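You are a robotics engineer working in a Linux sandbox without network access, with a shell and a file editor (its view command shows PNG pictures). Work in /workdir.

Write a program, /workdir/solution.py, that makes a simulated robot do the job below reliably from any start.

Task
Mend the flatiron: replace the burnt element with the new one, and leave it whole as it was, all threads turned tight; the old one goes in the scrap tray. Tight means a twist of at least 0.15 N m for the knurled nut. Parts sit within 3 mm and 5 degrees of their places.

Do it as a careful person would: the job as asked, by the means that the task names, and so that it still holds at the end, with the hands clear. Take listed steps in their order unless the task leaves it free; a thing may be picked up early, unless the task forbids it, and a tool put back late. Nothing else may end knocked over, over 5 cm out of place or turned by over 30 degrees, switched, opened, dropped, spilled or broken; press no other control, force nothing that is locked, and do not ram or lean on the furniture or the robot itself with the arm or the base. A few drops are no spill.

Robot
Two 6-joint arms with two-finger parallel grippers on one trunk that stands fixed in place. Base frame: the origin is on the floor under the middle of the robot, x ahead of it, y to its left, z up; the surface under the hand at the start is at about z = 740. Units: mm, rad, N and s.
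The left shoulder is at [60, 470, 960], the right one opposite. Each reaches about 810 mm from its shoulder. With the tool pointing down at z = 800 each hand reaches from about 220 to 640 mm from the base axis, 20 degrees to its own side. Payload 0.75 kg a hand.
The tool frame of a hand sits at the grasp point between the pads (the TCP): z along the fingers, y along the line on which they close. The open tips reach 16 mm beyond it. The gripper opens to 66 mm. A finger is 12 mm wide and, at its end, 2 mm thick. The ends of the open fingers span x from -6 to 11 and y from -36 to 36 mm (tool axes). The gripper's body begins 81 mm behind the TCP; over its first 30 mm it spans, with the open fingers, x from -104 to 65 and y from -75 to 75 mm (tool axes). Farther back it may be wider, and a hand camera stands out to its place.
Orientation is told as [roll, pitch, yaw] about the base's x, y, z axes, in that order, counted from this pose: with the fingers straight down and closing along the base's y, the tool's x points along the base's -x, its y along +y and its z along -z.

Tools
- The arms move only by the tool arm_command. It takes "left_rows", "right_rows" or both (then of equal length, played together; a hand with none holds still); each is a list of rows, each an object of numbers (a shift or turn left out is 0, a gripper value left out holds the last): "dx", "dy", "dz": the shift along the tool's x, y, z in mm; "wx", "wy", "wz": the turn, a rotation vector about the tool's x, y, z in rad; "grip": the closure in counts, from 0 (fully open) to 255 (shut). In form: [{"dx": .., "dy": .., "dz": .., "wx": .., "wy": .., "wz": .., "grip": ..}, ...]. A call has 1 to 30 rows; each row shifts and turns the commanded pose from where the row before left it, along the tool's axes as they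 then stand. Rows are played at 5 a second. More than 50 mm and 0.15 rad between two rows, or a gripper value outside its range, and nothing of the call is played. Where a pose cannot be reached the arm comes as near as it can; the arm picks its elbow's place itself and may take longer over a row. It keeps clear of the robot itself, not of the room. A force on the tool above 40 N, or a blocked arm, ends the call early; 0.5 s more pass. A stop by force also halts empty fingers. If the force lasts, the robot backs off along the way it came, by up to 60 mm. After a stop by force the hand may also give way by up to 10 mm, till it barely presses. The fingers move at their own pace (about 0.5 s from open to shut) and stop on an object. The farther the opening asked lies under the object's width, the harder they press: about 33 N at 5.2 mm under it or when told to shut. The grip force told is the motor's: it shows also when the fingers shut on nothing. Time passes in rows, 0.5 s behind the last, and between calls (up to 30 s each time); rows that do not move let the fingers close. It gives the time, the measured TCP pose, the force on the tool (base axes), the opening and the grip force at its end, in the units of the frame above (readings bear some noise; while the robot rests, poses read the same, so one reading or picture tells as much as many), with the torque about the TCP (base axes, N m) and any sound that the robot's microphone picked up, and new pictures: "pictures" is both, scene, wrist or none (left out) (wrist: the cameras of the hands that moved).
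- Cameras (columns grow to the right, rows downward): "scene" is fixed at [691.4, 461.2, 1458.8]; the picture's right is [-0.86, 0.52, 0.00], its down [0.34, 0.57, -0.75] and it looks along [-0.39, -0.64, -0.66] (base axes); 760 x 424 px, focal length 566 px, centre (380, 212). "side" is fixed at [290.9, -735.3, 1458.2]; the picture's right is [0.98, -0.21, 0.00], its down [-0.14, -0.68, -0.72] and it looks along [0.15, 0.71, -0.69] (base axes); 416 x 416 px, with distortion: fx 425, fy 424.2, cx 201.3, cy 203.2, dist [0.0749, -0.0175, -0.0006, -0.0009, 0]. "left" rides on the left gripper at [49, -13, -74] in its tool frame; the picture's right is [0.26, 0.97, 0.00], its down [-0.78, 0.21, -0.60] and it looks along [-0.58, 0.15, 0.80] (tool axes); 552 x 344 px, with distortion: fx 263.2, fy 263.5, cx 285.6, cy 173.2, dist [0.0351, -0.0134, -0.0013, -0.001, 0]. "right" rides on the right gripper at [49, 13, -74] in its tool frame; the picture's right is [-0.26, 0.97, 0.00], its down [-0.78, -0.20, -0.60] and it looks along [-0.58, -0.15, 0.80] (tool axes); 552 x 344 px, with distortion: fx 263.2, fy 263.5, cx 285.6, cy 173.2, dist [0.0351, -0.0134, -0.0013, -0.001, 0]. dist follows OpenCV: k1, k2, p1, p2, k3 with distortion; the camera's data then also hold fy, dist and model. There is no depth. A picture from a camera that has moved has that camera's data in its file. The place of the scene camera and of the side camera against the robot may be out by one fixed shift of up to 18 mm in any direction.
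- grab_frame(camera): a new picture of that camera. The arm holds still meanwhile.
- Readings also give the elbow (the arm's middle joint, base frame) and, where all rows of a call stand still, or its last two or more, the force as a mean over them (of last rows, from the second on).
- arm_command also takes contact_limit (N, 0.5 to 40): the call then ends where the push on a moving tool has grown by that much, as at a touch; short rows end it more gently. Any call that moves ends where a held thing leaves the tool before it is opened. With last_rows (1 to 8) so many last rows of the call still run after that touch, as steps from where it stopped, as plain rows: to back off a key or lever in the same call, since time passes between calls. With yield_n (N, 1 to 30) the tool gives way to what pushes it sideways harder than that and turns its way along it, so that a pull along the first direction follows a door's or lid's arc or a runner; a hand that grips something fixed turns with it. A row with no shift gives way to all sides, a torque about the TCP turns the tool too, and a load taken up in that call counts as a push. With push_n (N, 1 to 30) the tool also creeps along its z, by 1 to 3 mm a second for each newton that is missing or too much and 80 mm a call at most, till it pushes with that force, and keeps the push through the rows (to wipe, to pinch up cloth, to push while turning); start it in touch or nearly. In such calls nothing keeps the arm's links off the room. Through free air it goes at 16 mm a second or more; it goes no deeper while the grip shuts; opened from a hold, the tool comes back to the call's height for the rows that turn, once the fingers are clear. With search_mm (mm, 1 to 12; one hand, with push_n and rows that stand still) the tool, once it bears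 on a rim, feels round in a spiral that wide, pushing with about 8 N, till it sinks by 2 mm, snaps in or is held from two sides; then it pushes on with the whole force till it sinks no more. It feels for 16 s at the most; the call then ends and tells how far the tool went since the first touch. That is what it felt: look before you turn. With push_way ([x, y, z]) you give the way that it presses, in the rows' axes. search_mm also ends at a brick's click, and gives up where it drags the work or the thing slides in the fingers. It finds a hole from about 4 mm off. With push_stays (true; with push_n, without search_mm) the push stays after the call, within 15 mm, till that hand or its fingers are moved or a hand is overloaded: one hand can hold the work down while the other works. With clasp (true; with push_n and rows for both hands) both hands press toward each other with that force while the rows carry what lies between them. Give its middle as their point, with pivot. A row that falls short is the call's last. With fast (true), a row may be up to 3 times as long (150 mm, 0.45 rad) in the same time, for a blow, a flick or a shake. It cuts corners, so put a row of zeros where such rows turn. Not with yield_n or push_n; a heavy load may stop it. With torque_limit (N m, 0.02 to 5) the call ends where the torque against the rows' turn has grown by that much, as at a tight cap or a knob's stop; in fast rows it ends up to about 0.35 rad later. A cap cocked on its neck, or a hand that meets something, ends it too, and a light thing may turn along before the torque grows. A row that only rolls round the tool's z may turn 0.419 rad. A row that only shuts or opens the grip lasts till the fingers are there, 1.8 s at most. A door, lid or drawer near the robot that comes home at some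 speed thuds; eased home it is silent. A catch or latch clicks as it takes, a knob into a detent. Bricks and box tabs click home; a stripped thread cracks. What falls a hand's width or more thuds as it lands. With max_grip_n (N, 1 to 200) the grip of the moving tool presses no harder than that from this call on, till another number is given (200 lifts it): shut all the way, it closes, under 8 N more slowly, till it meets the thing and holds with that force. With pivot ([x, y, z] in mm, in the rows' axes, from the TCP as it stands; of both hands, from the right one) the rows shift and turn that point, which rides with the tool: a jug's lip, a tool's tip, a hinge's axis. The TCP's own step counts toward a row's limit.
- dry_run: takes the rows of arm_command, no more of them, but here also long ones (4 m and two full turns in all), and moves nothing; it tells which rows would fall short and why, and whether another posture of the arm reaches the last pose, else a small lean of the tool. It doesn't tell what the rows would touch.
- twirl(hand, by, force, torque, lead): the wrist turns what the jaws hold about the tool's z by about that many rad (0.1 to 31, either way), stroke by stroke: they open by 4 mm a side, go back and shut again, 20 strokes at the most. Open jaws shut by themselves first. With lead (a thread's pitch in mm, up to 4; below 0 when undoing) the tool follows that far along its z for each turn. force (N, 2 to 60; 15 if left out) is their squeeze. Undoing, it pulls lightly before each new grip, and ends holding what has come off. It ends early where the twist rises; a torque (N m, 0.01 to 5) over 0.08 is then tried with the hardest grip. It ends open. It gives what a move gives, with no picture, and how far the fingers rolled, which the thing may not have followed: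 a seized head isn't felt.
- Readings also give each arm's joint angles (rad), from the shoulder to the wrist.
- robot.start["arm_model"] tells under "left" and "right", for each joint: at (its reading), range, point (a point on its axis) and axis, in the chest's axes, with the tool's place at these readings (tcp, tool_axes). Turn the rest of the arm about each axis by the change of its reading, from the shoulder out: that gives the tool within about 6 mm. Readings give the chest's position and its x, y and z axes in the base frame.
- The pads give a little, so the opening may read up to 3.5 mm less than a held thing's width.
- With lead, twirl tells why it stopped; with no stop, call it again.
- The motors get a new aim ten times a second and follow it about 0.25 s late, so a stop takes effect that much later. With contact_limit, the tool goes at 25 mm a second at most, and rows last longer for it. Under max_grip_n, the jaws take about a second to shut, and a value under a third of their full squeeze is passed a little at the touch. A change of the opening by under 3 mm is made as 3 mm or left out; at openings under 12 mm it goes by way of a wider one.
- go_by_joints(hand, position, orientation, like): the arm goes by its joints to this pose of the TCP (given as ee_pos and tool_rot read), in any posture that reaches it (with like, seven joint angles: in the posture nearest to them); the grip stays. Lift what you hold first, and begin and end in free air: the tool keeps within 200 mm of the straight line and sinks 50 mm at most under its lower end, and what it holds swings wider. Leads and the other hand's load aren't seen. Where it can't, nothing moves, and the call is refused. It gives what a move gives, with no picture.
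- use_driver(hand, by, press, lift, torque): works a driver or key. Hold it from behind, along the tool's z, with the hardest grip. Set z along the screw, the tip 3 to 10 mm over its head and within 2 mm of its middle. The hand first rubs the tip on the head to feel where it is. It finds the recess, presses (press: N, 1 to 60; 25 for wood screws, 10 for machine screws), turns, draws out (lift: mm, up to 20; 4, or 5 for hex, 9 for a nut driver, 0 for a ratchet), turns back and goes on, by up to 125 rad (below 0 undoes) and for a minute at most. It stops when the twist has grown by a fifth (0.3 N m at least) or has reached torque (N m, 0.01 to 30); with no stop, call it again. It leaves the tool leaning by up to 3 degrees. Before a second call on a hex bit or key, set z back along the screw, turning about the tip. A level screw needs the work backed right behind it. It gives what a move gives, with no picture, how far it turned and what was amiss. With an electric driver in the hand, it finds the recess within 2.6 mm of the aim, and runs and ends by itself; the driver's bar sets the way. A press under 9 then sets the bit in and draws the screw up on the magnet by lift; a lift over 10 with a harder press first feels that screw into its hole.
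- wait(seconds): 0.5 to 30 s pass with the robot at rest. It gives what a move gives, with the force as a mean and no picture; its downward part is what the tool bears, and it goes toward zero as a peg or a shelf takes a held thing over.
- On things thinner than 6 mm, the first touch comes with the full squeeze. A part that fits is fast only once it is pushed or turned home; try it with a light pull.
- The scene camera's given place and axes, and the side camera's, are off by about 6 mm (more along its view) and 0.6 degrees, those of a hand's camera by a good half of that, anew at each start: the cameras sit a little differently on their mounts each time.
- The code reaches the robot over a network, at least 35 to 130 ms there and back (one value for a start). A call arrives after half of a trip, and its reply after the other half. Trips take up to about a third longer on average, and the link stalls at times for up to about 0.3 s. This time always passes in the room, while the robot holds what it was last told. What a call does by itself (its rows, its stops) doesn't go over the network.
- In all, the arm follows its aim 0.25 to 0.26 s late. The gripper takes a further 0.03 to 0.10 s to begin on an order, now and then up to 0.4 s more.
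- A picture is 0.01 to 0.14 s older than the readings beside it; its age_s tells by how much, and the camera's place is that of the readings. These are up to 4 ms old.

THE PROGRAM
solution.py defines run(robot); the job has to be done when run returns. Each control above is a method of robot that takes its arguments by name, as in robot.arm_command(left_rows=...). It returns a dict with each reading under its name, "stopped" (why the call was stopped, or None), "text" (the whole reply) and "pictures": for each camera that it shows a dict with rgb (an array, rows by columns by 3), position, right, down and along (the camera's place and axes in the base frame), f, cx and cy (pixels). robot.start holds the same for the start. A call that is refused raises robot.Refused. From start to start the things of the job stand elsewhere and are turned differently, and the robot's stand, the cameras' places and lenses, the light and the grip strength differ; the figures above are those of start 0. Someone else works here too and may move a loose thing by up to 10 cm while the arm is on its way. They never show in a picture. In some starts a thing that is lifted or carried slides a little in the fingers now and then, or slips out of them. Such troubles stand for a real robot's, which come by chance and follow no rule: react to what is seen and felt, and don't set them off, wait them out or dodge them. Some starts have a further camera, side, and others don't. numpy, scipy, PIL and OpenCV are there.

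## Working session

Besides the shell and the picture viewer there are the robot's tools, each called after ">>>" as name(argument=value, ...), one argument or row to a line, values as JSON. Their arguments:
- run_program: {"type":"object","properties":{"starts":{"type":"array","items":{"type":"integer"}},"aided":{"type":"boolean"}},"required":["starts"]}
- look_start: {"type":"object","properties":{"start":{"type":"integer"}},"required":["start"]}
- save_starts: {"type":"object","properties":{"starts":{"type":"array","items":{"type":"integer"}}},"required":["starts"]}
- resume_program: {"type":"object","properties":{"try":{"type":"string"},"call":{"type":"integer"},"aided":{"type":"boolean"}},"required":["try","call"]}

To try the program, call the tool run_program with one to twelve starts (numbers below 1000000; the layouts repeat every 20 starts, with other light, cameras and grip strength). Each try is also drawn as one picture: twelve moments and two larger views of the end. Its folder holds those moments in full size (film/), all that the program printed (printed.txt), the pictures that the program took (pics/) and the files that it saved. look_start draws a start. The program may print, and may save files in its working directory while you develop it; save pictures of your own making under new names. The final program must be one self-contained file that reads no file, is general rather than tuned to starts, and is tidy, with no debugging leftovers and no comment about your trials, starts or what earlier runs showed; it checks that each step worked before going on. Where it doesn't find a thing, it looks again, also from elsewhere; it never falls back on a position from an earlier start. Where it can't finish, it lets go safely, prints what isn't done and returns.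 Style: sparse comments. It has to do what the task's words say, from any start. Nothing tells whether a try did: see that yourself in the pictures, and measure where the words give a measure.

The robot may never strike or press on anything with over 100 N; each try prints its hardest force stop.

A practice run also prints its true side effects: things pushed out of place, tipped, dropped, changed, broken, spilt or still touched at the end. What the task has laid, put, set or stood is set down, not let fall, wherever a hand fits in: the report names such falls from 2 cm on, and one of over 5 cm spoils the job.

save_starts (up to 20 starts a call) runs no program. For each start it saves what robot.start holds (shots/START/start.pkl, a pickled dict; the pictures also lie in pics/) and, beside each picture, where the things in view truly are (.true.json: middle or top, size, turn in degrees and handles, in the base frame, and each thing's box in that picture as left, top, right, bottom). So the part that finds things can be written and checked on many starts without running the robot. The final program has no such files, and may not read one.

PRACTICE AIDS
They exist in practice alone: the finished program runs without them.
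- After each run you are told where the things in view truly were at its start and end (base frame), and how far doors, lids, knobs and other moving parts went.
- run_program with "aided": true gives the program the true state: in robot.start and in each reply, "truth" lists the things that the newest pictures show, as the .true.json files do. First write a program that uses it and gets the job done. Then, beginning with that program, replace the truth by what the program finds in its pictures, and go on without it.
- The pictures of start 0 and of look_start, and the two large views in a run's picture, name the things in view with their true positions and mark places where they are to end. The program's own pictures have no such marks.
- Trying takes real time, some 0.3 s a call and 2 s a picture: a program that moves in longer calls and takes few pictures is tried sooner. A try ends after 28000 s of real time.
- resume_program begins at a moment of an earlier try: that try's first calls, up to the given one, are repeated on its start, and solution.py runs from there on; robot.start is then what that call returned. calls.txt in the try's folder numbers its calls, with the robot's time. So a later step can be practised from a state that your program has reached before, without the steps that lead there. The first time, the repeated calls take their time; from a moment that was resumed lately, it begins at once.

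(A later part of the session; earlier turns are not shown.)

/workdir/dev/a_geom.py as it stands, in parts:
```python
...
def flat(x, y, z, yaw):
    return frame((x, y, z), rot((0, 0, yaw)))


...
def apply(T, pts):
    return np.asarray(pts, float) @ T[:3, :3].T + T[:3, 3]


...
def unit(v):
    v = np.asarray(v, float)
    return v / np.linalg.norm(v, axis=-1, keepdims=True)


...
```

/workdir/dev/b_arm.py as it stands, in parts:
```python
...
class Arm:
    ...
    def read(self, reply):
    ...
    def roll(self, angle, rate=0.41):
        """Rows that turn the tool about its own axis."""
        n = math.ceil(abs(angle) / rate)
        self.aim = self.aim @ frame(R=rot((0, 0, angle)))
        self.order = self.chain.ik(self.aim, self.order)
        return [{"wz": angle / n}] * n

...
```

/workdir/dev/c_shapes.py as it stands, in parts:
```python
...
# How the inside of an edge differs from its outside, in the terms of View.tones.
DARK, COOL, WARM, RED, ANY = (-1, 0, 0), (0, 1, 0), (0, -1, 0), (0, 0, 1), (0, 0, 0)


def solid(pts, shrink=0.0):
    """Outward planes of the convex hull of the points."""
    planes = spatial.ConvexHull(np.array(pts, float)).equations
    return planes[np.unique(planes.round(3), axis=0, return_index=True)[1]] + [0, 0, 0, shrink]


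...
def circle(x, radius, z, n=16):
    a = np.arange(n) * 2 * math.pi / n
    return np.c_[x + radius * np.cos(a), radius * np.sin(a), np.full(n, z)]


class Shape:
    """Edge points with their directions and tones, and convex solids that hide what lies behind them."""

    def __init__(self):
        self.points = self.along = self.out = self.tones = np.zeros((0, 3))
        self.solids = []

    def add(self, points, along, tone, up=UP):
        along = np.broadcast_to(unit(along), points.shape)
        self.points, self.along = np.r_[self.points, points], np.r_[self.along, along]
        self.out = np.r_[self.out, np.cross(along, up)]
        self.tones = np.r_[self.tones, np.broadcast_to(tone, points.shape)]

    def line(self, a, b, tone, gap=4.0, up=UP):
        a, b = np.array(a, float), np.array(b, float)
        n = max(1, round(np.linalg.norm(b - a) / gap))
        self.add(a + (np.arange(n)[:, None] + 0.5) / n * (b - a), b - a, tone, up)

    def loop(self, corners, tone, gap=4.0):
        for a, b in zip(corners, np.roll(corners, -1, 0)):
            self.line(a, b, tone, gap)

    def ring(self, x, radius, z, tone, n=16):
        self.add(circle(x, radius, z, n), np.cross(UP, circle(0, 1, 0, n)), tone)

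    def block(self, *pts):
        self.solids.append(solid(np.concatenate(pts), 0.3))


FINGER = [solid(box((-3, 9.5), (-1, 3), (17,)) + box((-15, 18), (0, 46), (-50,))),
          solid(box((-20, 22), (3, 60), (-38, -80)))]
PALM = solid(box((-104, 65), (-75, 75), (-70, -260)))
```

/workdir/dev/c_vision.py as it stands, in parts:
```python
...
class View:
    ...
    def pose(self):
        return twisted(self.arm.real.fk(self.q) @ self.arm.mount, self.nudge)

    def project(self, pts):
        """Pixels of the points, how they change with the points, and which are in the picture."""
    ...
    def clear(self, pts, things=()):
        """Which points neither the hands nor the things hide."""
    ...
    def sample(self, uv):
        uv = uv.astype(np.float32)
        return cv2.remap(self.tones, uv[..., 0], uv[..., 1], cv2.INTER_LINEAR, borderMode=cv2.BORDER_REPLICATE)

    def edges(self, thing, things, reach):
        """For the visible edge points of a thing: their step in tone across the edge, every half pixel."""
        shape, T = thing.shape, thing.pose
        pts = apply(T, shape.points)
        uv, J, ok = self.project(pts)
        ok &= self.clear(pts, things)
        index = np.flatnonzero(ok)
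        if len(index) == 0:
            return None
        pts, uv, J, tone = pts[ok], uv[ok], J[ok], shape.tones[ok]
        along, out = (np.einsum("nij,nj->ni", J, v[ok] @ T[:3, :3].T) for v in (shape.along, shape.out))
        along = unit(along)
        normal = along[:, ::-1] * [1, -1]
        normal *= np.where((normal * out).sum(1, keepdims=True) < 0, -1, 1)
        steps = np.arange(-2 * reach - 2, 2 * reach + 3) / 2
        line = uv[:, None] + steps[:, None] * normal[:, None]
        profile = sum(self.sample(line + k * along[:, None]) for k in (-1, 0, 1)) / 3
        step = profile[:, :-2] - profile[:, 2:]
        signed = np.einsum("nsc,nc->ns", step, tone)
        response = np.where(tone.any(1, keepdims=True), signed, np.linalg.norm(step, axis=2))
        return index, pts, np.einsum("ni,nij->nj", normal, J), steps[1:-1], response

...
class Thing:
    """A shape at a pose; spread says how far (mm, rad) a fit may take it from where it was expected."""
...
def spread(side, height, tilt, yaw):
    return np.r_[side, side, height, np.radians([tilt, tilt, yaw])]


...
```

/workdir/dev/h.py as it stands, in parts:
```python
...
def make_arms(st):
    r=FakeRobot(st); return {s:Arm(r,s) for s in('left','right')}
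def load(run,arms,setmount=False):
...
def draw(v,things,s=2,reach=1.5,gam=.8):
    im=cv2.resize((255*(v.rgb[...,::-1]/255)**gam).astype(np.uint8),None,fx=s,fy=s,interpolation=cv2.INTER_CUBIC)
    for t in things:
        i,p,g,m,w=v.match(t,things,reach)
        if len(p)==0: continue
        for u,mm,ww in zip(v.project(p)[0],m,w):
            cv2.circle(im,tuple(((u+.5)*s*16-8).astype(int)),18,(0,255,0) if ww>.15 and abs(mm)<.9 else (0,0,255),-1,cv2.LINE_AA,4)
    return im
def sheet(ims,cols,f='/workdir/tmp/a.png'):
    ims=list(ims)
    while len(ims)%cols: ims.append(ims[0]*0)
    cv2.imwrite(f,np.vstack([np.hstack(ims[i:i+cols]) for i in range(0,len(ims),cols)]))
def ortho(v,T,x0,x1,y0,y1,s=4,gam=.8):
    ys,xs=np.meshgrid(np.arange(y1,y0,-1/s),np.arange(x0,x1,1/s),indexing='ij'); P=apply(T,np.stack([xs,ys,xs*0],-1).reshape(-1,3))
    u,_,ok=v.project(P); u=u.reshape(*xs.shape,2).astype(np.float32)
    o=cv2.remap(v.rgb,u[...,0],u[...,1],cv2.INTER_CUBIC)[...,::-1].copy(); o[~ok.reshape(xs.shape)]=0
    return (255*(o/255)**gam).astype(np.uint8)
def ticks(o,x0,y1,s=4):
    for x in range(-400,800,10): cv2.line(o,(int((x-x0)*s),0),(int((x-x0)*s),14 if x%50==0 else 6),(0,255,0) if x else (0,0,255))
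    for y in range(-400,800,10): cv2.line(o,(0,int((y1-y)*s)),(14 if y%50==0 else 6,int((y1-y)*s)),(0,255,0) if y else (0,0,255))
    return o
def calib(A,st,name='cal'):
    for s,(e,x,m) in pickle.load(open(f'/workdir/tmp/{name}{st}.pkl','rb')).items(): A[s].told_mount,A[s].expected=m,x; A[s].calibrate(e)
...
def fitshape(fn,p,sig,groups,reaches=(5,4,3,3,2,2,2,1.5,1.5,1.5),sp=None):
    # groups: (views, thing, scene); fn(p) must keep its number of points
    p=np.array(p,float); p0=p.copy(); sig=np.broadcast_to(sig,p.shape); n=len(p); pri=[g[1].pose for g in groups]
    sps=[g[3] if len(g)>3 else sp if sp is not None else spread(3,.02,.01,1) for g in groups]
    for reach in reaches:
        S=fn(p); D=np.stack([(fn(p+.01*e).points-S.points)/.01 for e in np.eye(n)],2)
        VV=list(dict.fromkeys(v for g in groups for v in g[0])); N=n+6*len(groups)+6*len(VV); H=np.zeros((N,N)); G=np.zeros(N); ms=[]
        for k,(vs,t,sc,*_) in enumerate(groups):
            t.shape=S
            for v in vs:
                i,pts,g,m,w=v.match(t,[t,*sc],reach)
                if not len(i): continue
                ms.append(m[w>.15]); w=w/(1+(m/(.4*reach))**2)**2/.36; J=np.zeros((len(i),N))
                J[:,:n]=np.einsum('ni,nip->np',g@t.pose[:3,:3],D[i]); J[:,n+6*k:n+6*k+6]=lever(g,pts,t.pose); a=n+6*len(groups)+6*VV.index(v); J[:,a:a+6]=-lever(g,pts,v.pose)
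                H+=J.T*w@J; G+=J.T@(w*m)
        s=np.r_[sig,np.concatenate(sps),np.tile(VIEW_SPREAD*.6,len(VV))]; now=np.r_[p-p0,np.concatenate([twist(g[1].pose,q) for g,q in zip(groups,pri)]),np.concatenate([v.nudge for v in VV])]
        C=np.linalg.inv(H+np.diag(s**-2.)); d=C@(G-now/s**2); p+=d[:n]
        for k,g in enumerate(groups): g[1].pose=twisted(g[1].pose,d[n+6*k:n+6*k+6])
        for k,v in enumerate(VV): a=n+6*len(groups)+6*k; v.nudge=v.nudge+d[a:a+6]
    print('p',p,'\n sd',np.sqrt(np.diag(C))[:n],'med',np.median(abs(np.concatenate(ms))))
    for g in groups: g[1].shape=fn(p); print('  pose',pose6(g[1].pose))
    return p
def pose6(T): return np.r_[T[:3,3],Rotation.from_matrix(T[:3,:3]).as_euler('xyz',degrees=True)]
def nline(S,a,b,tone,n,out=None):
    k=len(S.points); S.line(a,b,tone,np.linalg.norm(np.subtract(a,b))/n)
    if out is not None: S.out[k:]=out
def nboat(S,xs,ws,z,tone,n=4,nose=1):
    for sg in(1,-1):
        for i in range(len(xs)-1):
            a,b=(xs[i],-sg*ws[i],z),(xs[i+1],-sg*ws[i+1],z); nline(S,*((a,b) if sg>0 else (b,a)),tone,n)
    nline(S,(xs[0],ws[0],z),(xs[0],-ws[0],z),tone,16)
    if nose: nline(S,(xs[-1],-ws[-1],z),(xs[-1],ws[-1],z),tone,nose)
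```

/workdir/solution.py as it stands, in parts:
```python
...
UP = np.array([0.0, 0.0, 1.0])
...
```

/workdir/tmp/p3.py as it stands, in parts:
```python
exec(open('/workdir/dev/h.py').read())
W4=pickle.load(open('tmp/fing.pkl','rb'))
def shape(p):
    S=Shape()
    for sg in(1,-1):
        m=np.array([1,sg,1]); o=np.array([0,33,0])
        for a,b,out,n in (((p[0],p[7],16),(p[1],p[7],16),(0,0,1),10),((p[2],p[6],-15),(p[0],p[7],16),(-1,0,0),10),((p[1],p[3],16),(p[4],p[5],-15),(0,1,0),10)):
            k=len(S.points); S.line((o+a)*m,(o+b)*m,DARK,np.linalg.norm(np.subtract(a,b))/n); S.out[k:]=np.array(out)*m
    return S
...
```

View /workdir/tmp/a.png

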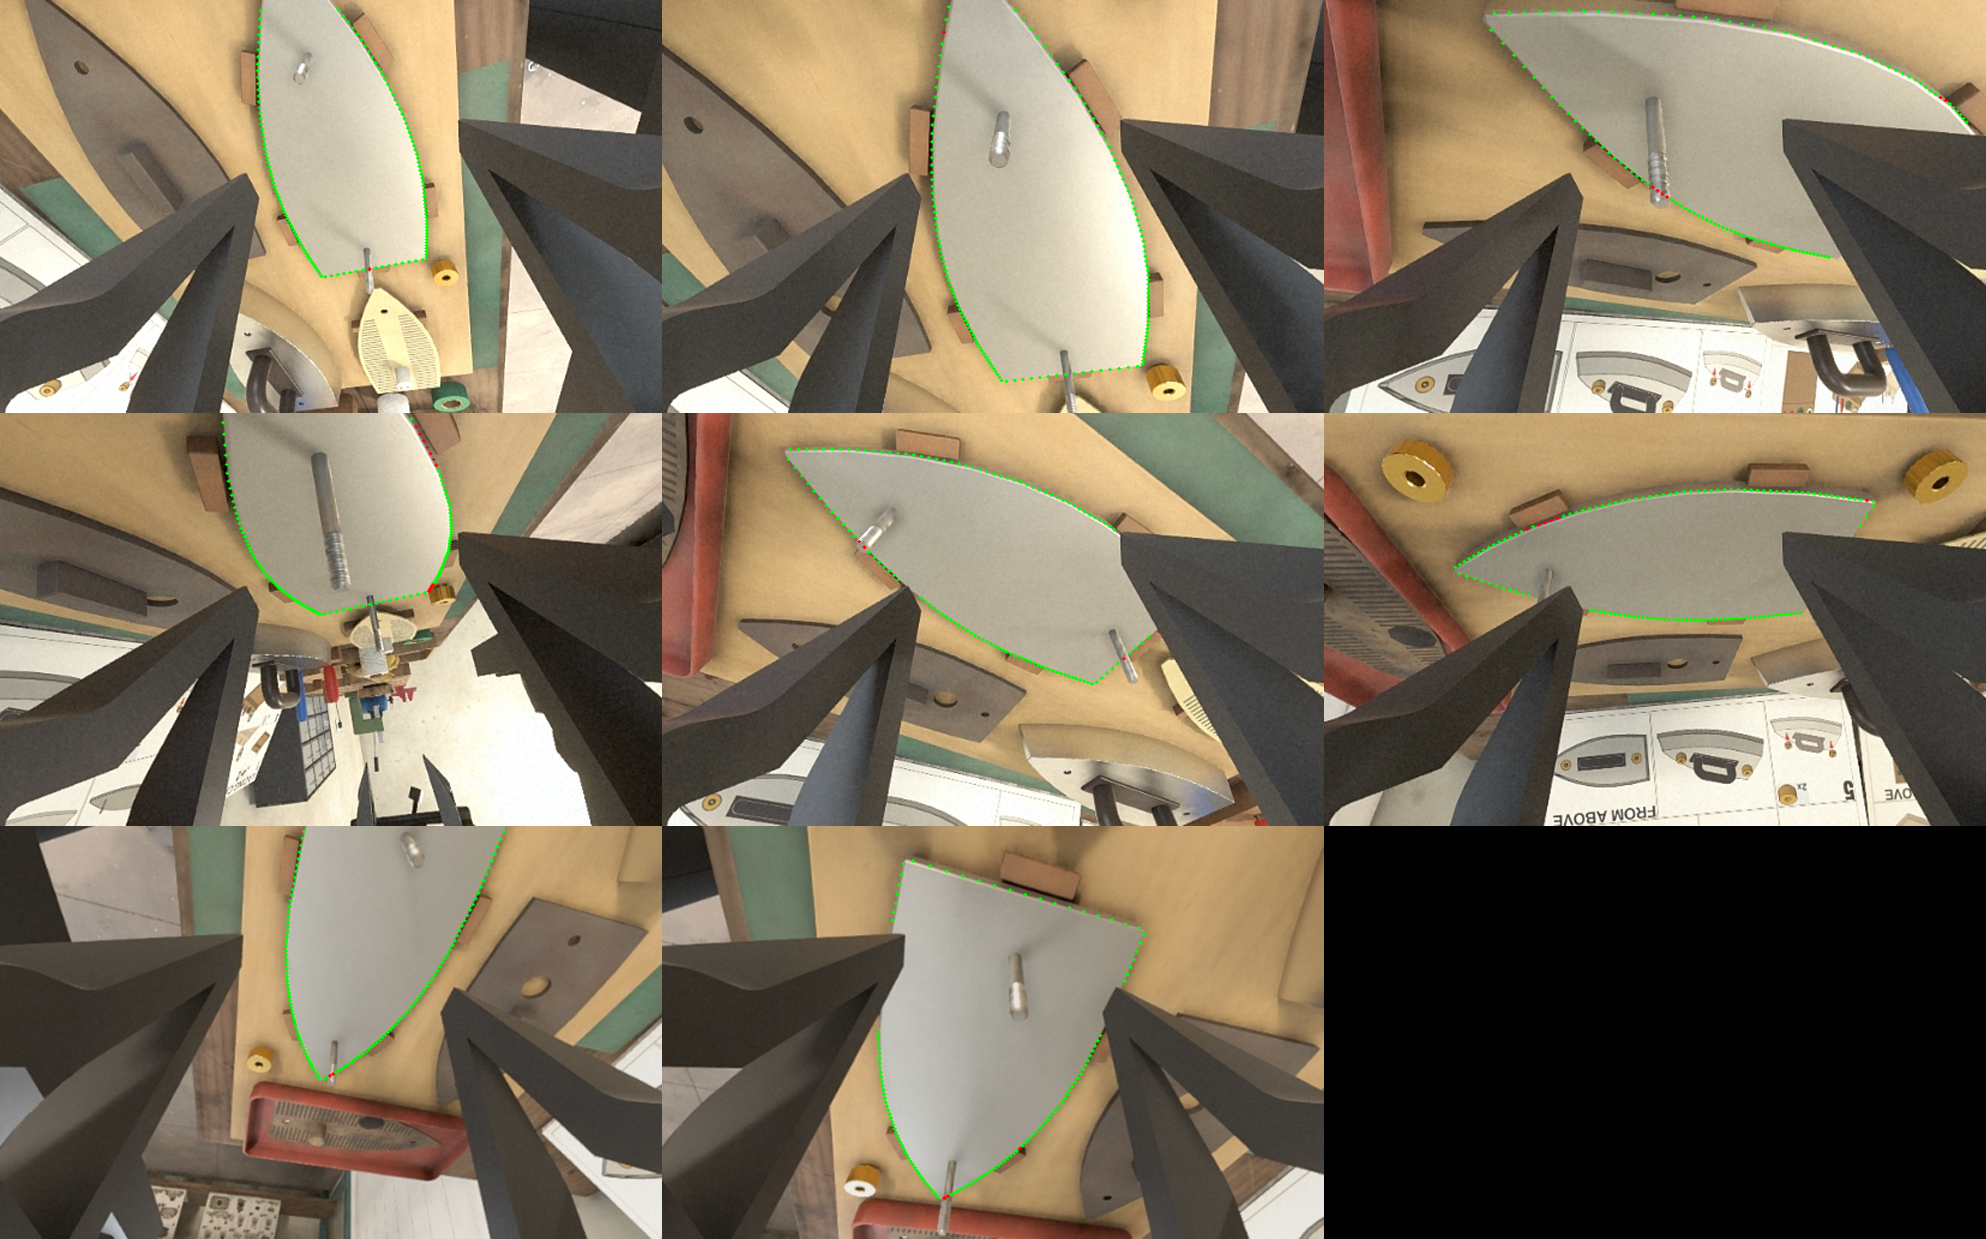

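```bash
cd /workdir && python3 - <<'E'
s=open('dev/c_shapes.py').read()
i=s.index("class Shape:"); j=s.index("FINGER =")
s=s[:i]+'''class Shape:
    """Edge points with their directions and tones, and convex solids that hide what lies behind them."""

    def __init__(self):
        self.points = self.along = self.out = self.tones = np.zeros((0, 3))
        self.radius = self.limit = np.zeros(0)
        self.solids = []

    def add(self, points, along, tone, out=None, radius=0.0, limit=99.0):
        """A radius makes the points a rod's axis; limit is how far (mm) their edge may be sought."""
        along = np.broadcast_to(unit(along), points.shape)
        out = np.cross(along, UP) if out is None else out
        self.points, self.along = np.r_[self.points, points], np.r_[self.along, along]
        self.out = np.r_[self.out, np.broadcast_to(out, points.shape)]
        self.tones = np.r_[self.tones, np.broadcast_to(tone, points.shape)]
        self.radius = np.r_[self.radius, np.full(len(points), radius)]
        self.limit = np.r_[self.limit, np.full(len(points), limit)]

    def line(self, a, b, tone, gap=4.0, **options):
        a, b = np.array(a, float), np.array(b, float)
        n = max(1, round(np.linalg.norm(b - a) / gap))
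        self.add(a + (np.arange(n)[:, None] + 0.5) / n * (b - a), b - a, tone, **options)

    def loop(self, corners, tone, gap=4.0):
        for a, b in zip(corners, np.roll(corners, -1, 0)):
            self.line(a, b, tone, gap)

    def ring(self, x, radius, z, tone, n=16, **options):
        self.add(circle(x, radius, z, n), np.cross(UP, circle(0, 1, 0, n)), tone, **options)

    def rod(self, a, b, radius, tone, gap=2.0, **options):
        for side in (radius, -radius):
            self.line(a, b, tone, gap, radius=side, **options)

    def block(self, *pts):
        self.solids.append(solid(np.concatenate(pts), 0.3))


'''+s[j:]
open('dev/c_shapes.py','w').write(s)
c=open('dev/c_vision.py').read()
i=c.index("        shape, T = thing.shape, thing.pose\n"); j=c.index("        along = unit(along)\n        normal")
c=c[:i]+'''        shape, T = thing.shape, thing.pose
        pts, along, out = apply(T, shape.points), shape.along @ T[:3, :3].T, shape.out @ T[:3, :3].T
        aside = shape.radius[:, None] * unit(np.cross(along, pts - self.pose[:3, 3]) + 1e-9)
        pts, out = pts + aside, np.where(aside.any(1, keepdims=True), aside, out)
        uv, J, ok = self.project(pts)
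        ok &= self.clear(pts, things) & (shape.limit * np.linalg.norm(J[:, 0], axis=1) > reach)
        index = np.flatnonzero(ok)
        if len(index) == 0:
            return None
        pts, uv, J, tone = pts[ok], uv[ok], J[ok], shape.tones[ok]
        along, out = (np.einsum("nij,nj->ni", J, v[ok]) for v in (along, out))
'''+c[j:]
open('dev/c_vision.py','w').write(c)
h=open('dev/h.py').read()
h=h.replace("D=np.stack([(fn(p+.01*e).points-S.points)/.01 for e in np.eye(n)],2)","SS=[fn(p+.01*e) for e in np.eye(n)]; D=np.stack([(x.points-S.points)/.01 for x in SS],2); DR=np.stack([(abs(x.radius)-abs(S.radius))/.01 for x in SS],1)")
h=h.replace("g@t.pose[:3,:3],D[i]);","g@t.pose[:3,:3],D[i])+DR[i]*np.linalg.norm(g,axis=1)[:,None];")
h=h.replace('''def nline(S,a,b,tone,n,out=None):
    k=len(S.points); S.line(a,b,tone,np.linalg.norm(np.subtract(a,b))/n)
    if out is not None: S.out[k:]=out''','''def nline(S,a,b,tone,n,**k): S.line(a,b,tone,np.linalg.norm(np.subtract(a,b))/n,**k)
def nrod(S,a,b,r,tone,n,**k): S.rod(a,b,r,tone,np.linalg.norm(np.subtract(a,b))/n,**k)
XS=[-62,-22,2,28,54,80,105]; Y=-math.pi/2''')
open('dev/h.py','w').write(h)
E
cat > tmp/p4.py <<'E'
exec(open('/workdir/dev/h.py').read())
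A=make_arms(1); V=load('014_start1',A); V2=load('012_start1',A); V1=load('011_start1',A); V3=load('013_start1',A); calib(A,1)
def sole(p):
    S=Shape(); nboat(S,np.r_[p[0],XS,p[1]],p[2:11],9,COOL,6,0)
    for x in(-p[11],p[11]):
        nrod(S,(x,0,14),(x,0,36),p[12],ANY,8); nrod(S,(x,0,40),(x,0,52),p[13],ANY,6)
    return S
t=Thing('sole',None,flat(359.5,-24.5,752,Y)); vs=V[14:22]
p=fitshape(sole,[-101,130,47.3,52.2,53.6,52,47.4,40.3,30,17,1.4,77.5,2.6,3],np.r_[1,1,[2]*9,1,1,1],[(vs,t,[])],sp=spread(3,1,.2,1))
sheet([draw(v,[t],3)[:700,500:1300] for v in vs[:6]]+[draw(v,[t],3)[200:900,500:1300] for v in vs[6:]],3)
E
python3 tmp/p4.py
```

```text
p [-101.51  129.96   47.29   52.24   53.58   51.9    47.43   40.15   30.01   16.84    1.13   77.43    2.63    2.84] 
 sd [0.17 0.95 0.17 0.12 0.1  0.09 0.09 0.09 0.1  0.12 0.62 0.1  0.04 0.04] med 0.18298949693991431
  pose [359.56 -24.97 751.79  -0.31   0.19 -89.99]
```

View /workdir/tmp/a.png

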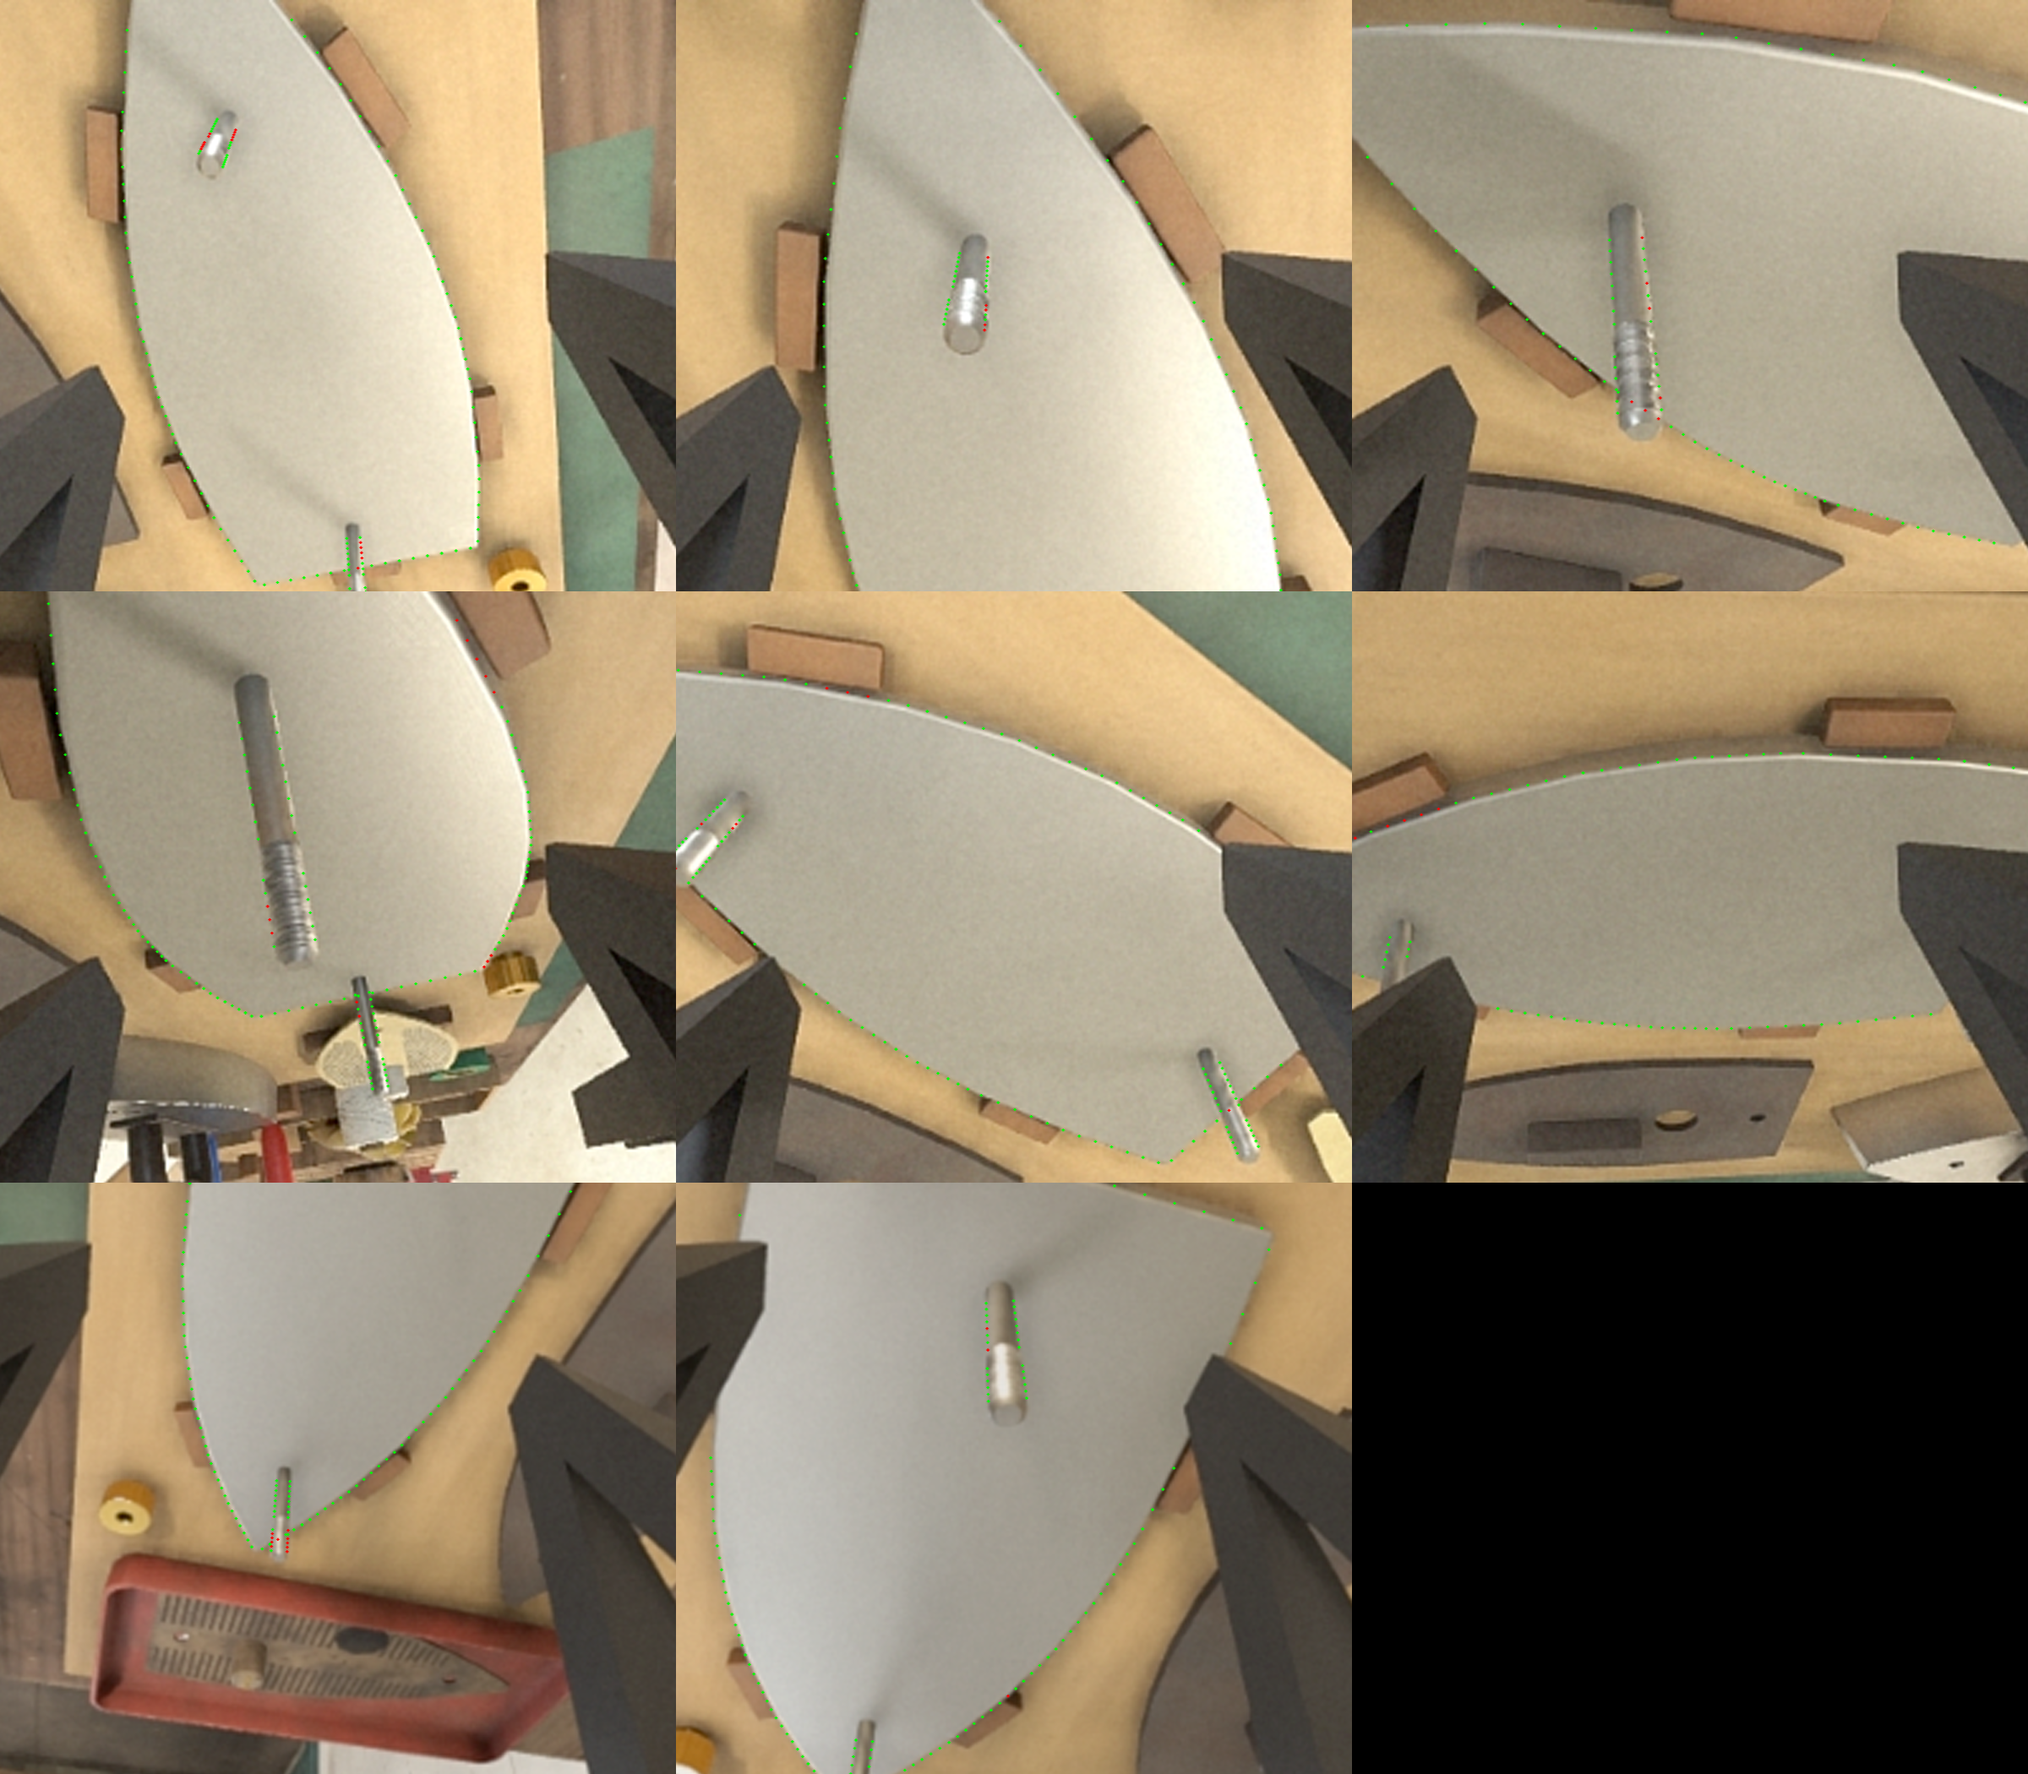

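```bash
cd /workdir && cat > tmp/p4.py <<'E'
exec(open('/workdir/dev/h.py').read())
A=make_arms(1); V=load('014_start1',A); V2=load('012_start1',A); V1=load('011_start1',A); V3=load('013_start1',A); calib(A,1)
T=flat(359.5,216.5,764,Y); ims=[]
for v in (V[22],V[24],V[28],V[29]): ims.append(ticks(ortho(v,T,-115,140,-62,62),-115,62))
T=flat(474,215.5,784,Y)
for v in (V[26],V[27]): ims.append(ticks(ortho(v,T,-115,140,-62,62),-115,62))
T=flat(491,-52,758,Y+.02)
for v in (V[6],V[7]): ims.append(ticks(ortho(v,T,-115,140,-62,62),-115,62))
sheet(ims,2)
def tone(v,p): return v.sample(v.project(np.array([p],float))[0][None])[0,0]
for v in (V[22],V[24],V[23]): print('new',tone(v,(360,200,764)),'wood',tone(v,(412,170,752)),tone(v,(310,170,752)),'stripe',tone(v,(340,215,764)))
v=V[1]; print('burnt',tone(v,(360,-40,764)),'sole',tone(v,(409,0,762)),'wood',tone(v,(430,-40,752)),'plate',tone(v,(470,-60,758)),'nut',tone(v,(290,98,768)))
E
python3 tmp/p4.py
```

```text
new [ 1.83 -0.44  0.12] wood [ 1.65 -0.61  0.26] [ 1.67 -0.58  0.25] stripe [ 1.72 -0.34  0.1 ]
new [ 1.74 -0.47  0.13] wood [ 1.59 -0.62  0.27] [ 1.58 -0.61  0.26] stripe [ 1.7  -0.38  0.1 ]
new [ 1.73 -0.45  0.12] wood [ 1.55 -0.61  0.27] [ 1.56 -0.59  0.25] stripe [ 1.63 -0.38  0.11]
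burnt [ 1.34 -0.47  0.21] sole [ 1.67 -0.2   0.06] wood [ 1.66 -0.62  0.25] plate [ 1.3  -0.33  0.16] nut [ 1.8  -0.68  0.18]
```

View /workdir/tmp/a.png

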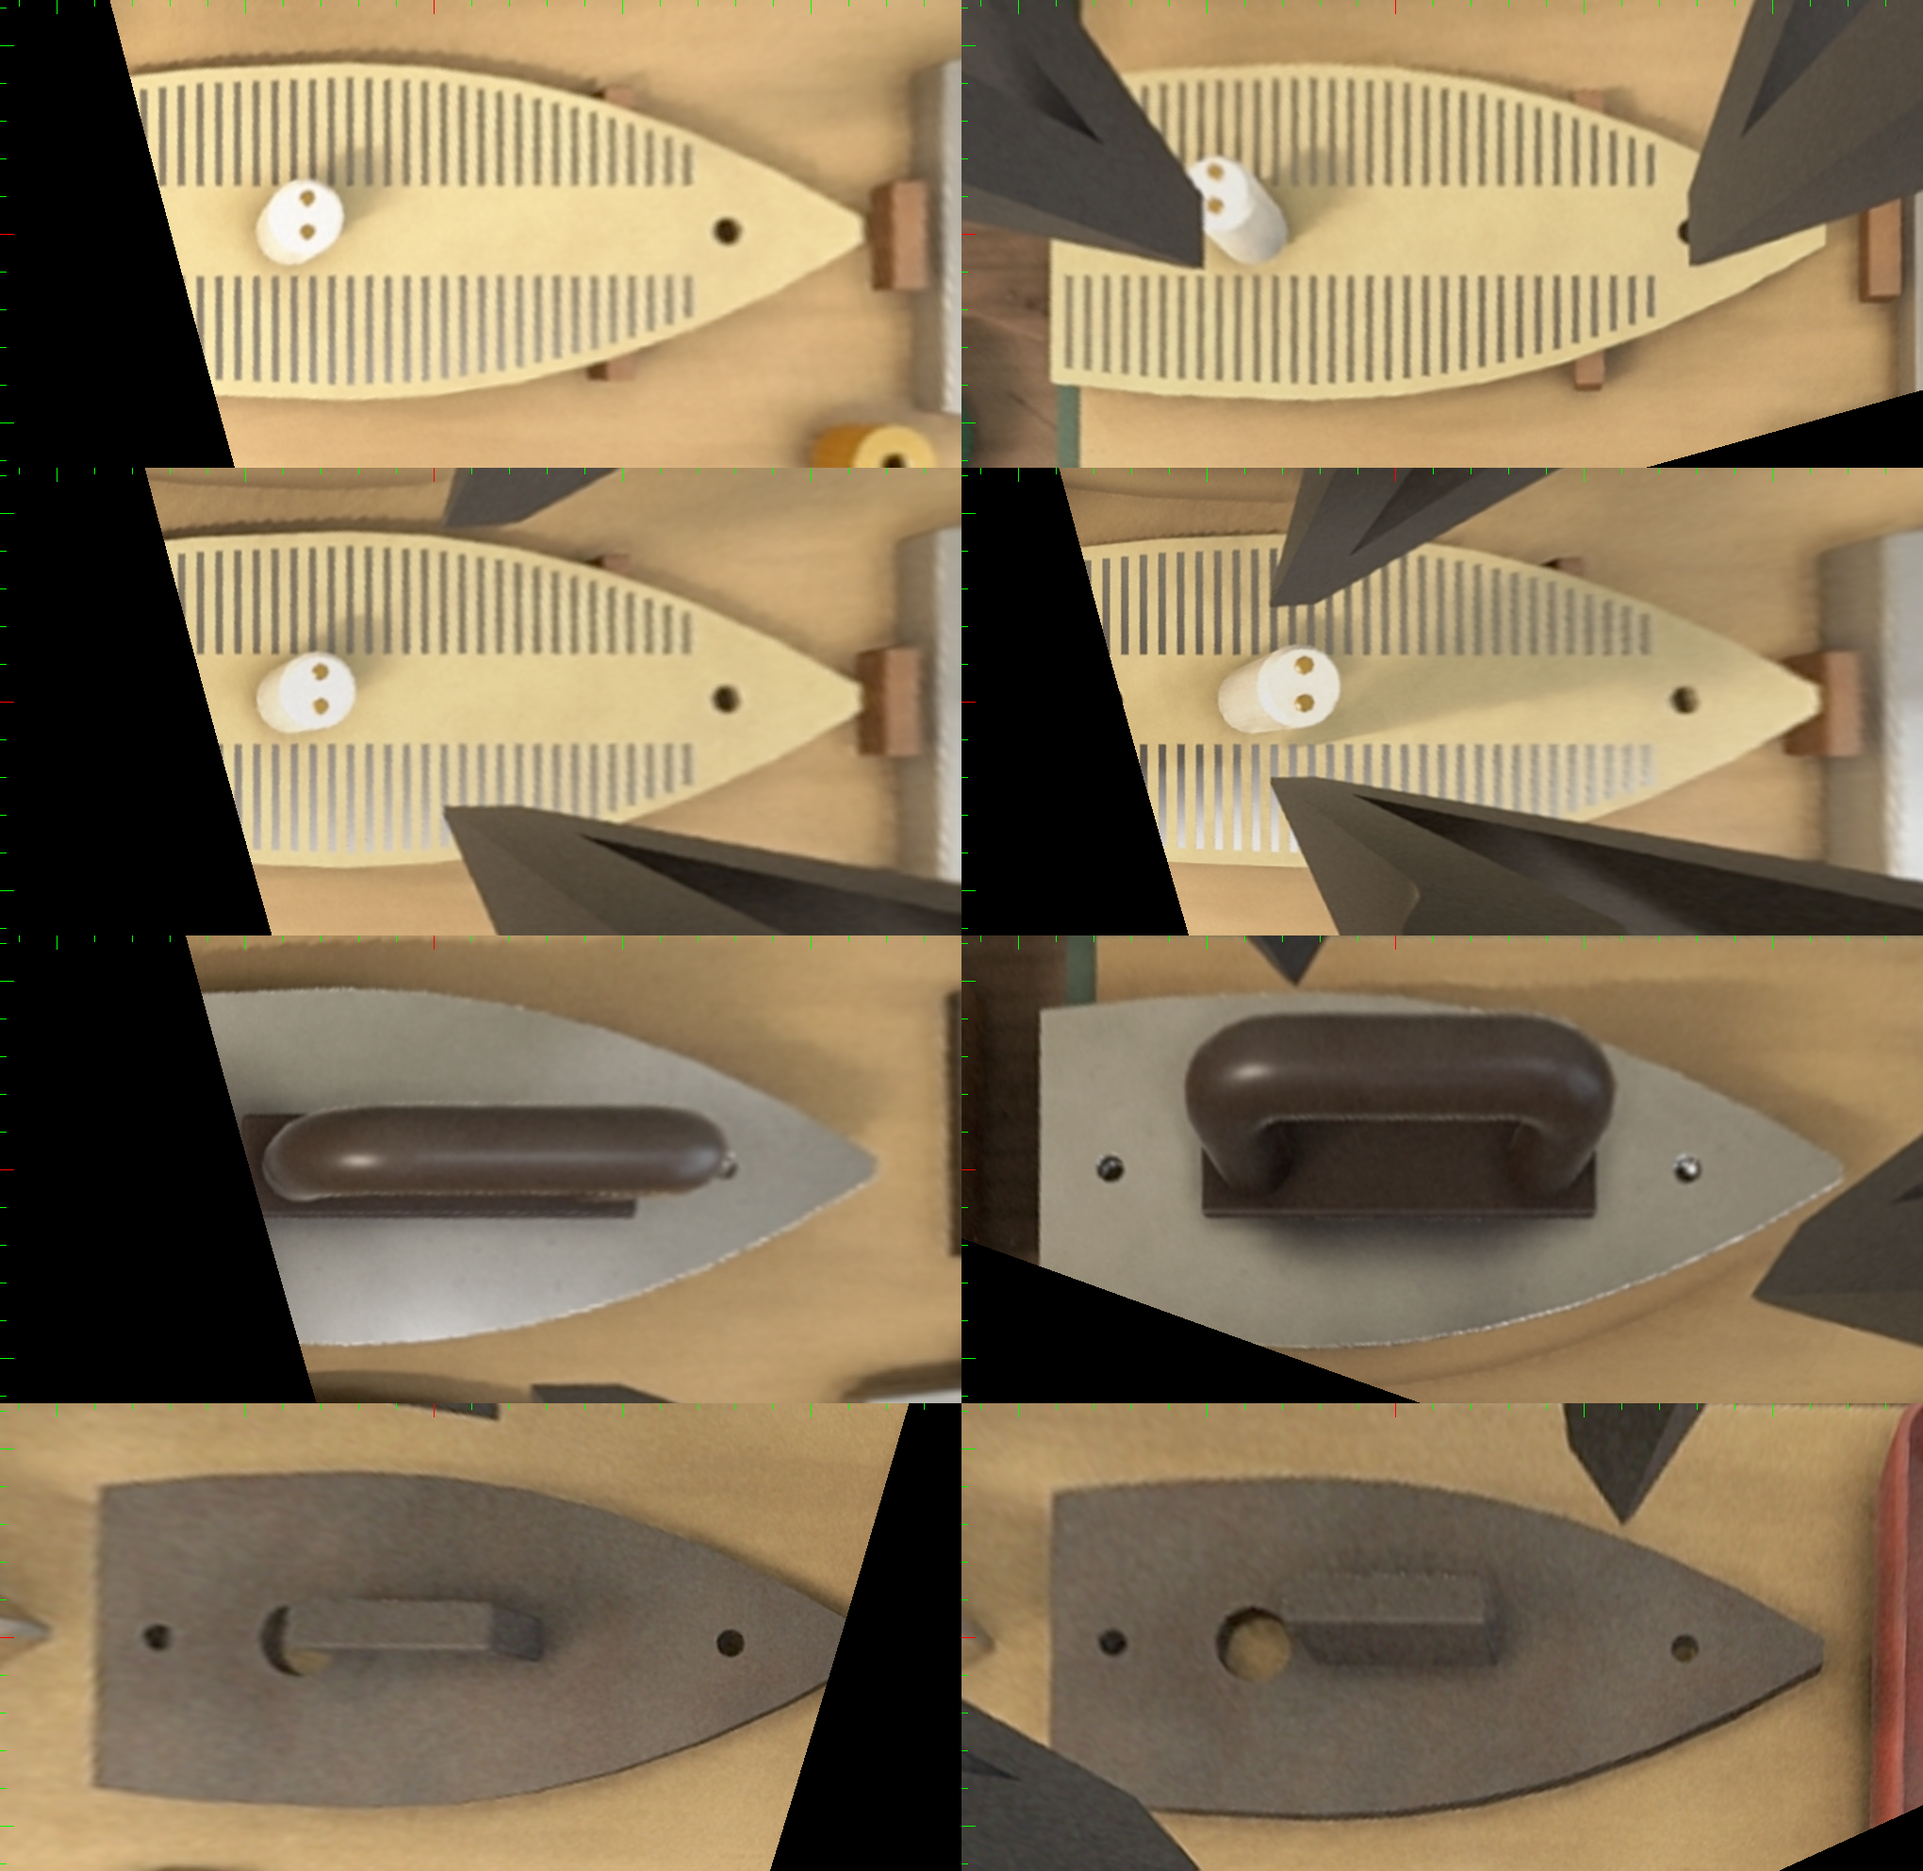

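```bash
cd /workdir && python3 - <<'E'
s=open('dev/c_shapes.py').read()
s=s.replace("self.radius = self.limit = np.zeros(0)","self.radius = self.wall = self.limit = np.zeros(0)")
s=s.replace('''radius=0.0, limit=99.0):
        """A radius makes the points a rod's axis; limit is how far (mm) their edge may be sought."""''','''radius=0.0, wall=0.0, limit=99.0):
        """With a radius the points are a rod's axis. Where a wall of that height faces the camera, its foot
        is the edge. The edge is sought only where the search is narrower than limit (mm)."""''')
s=s.replace("        self.limit = np.r_","        self.wall = np.r_[self.wall, np.full(len(points), wall)]\n        self.limit = np.r_")
s=s.replace('''    def loop(self, corners, tone, gap=4.0):
        for a, b in zip(corners, np.roll(corners, -1, 0)):
            self.line(a, b, tone, gap)''','''    def loop(self, corners, tone, gap=4.0, **options):
        for a, b in zip(corners, np.roll(corners, -1, 0)):
            self.line(a, b, tone, gap, **options)''')
s=s.replace("(0, 0, 1), (0, 0, 0)\n","(0, 0, 1), (0, 0, 0)\nPALE, METAL = (0.7, -0.3, -0.6), (-0.3, 1, 0)\n")
open('dev/c_shapes.py','w').write(s)
c=open('dev/c_vision.py').read()
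c=c.replace('''        aside = shape.radius[:, None] * unit(np.cross(along, pts - self.pose[:3, 3]) + 1e-9)
        pts, out = pts + aside,''','''        sight = pts - self.pose[:3, 3]
        aside = shape.radius[:, None] * unit(np.cross(along, sight) + 1e-9)
        down = np.outer(shape.wall * ((sight * out).sum(1) < 0), -T[:3, 2])
        pts, out = pts + aside + down,''')
open('dev/c_vision.py','w').write(c)
h=open('dev/h.py').read()
h=h.replace("n=4,nose=1):","n=4,nose=1,**k):").replace("(b,a)),tone,n)","(b,a)),tone,n,**k)").replace("tone,16)","tone,16,**k)").replace("tone,nose)","tone,nose,**k)")
open('dev/h.py','w').write(h)
E
cat > tmp/p4.py <<'E'
exec(open('/workdir/dev/h.py').read())
A=make_arms(1); V=load('014_start1',A); V2=load('012_start1',A); V1=load('011_start1',A); V3=load('013_start1',A); V0=load('003_start1',A); calib(A,1)
def elem(p):
    S=Shape(); nboat(S,np.r_[p[0],XS,p[1]],p[2:11],2,PALE,6,2,wall=1.5)
    S.ring(77.45,p[11],2,DARK,10,limit=3); S.ring(p[12],p[11],2,DARK,10,limit=3)
    S.ring(p[13],p[14],p[15],COOL,16,wall=p[15]-2); S.block(circle(-38.5,8.5,2),circle(-38.5,8.5,22))
    for k in range(32):
        x=p[16]+k*p[17]; w=np.interp(x,[-93,-22,28,70],[39,44,39,25])-6
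        for sg in(1,-1):
            for e in(1,-1): nline(S,(x+e*p[18],sg*13,2),(x+e*p[18],sg*w,2),METAL,2,out=(e,0,0),limit=1.6)
            S.add(np.array([[x,sg*p[19],2]]),(1,0,0),METAL,out=(0,-sg,0),limit=1.6)
    return S
t=Thing('e',None,flat(359.5,216.5,762,Y)); vs=V[22:26]+V[28:30]
t0=Thing('e',None,flat(360,216.5,762,Y)); vs0=[v for v in V0 if v.project(np.array([[360,206,764.]]))[2][0] and np.linalg.norm(v.pose[:3,3]-[360,206,764])<300]; print(len(vs0))
p=fitshape(elem,[-93,114,39,43.5,44.6,43,38.5,31.5,21.5,8.5,4,3.5,-77.45,-38.5,8.5,22,-88,5,1,12],np.r_[1,1,[2]*9,1,1,1,1,2,1,.1,.5,1],[(vs,t,[]),(vs0,t0,[])],sp=spread(3,1,.2,1))
sheet([draw(v,[t],2) for v in vs],2)
E
python3 tmp/p4.py
```

```text
23
p [-93.   113.3   40.17  43.4   44.88  43.42  38.98  31.58  21.11   8.16   3.25   3.18 -76.88 -39.1    8.98  20.92 -88.01   4.99   1.23  12.54] 
 sd [0.15 0.14 0.1  0.07 0.06 0.06 0.06 0.07 0.08 0.08 0.11 0.03 0.15 0.11 0.03 0.11 0.14 0.   0.01 0.03] med 0.1830247657938498
  pose [360.39 215.22 761.27  -0.41   0.05 -89.98]
  pose [360.68 215.01 761.93  -0.16   0.11 -89.95]
```

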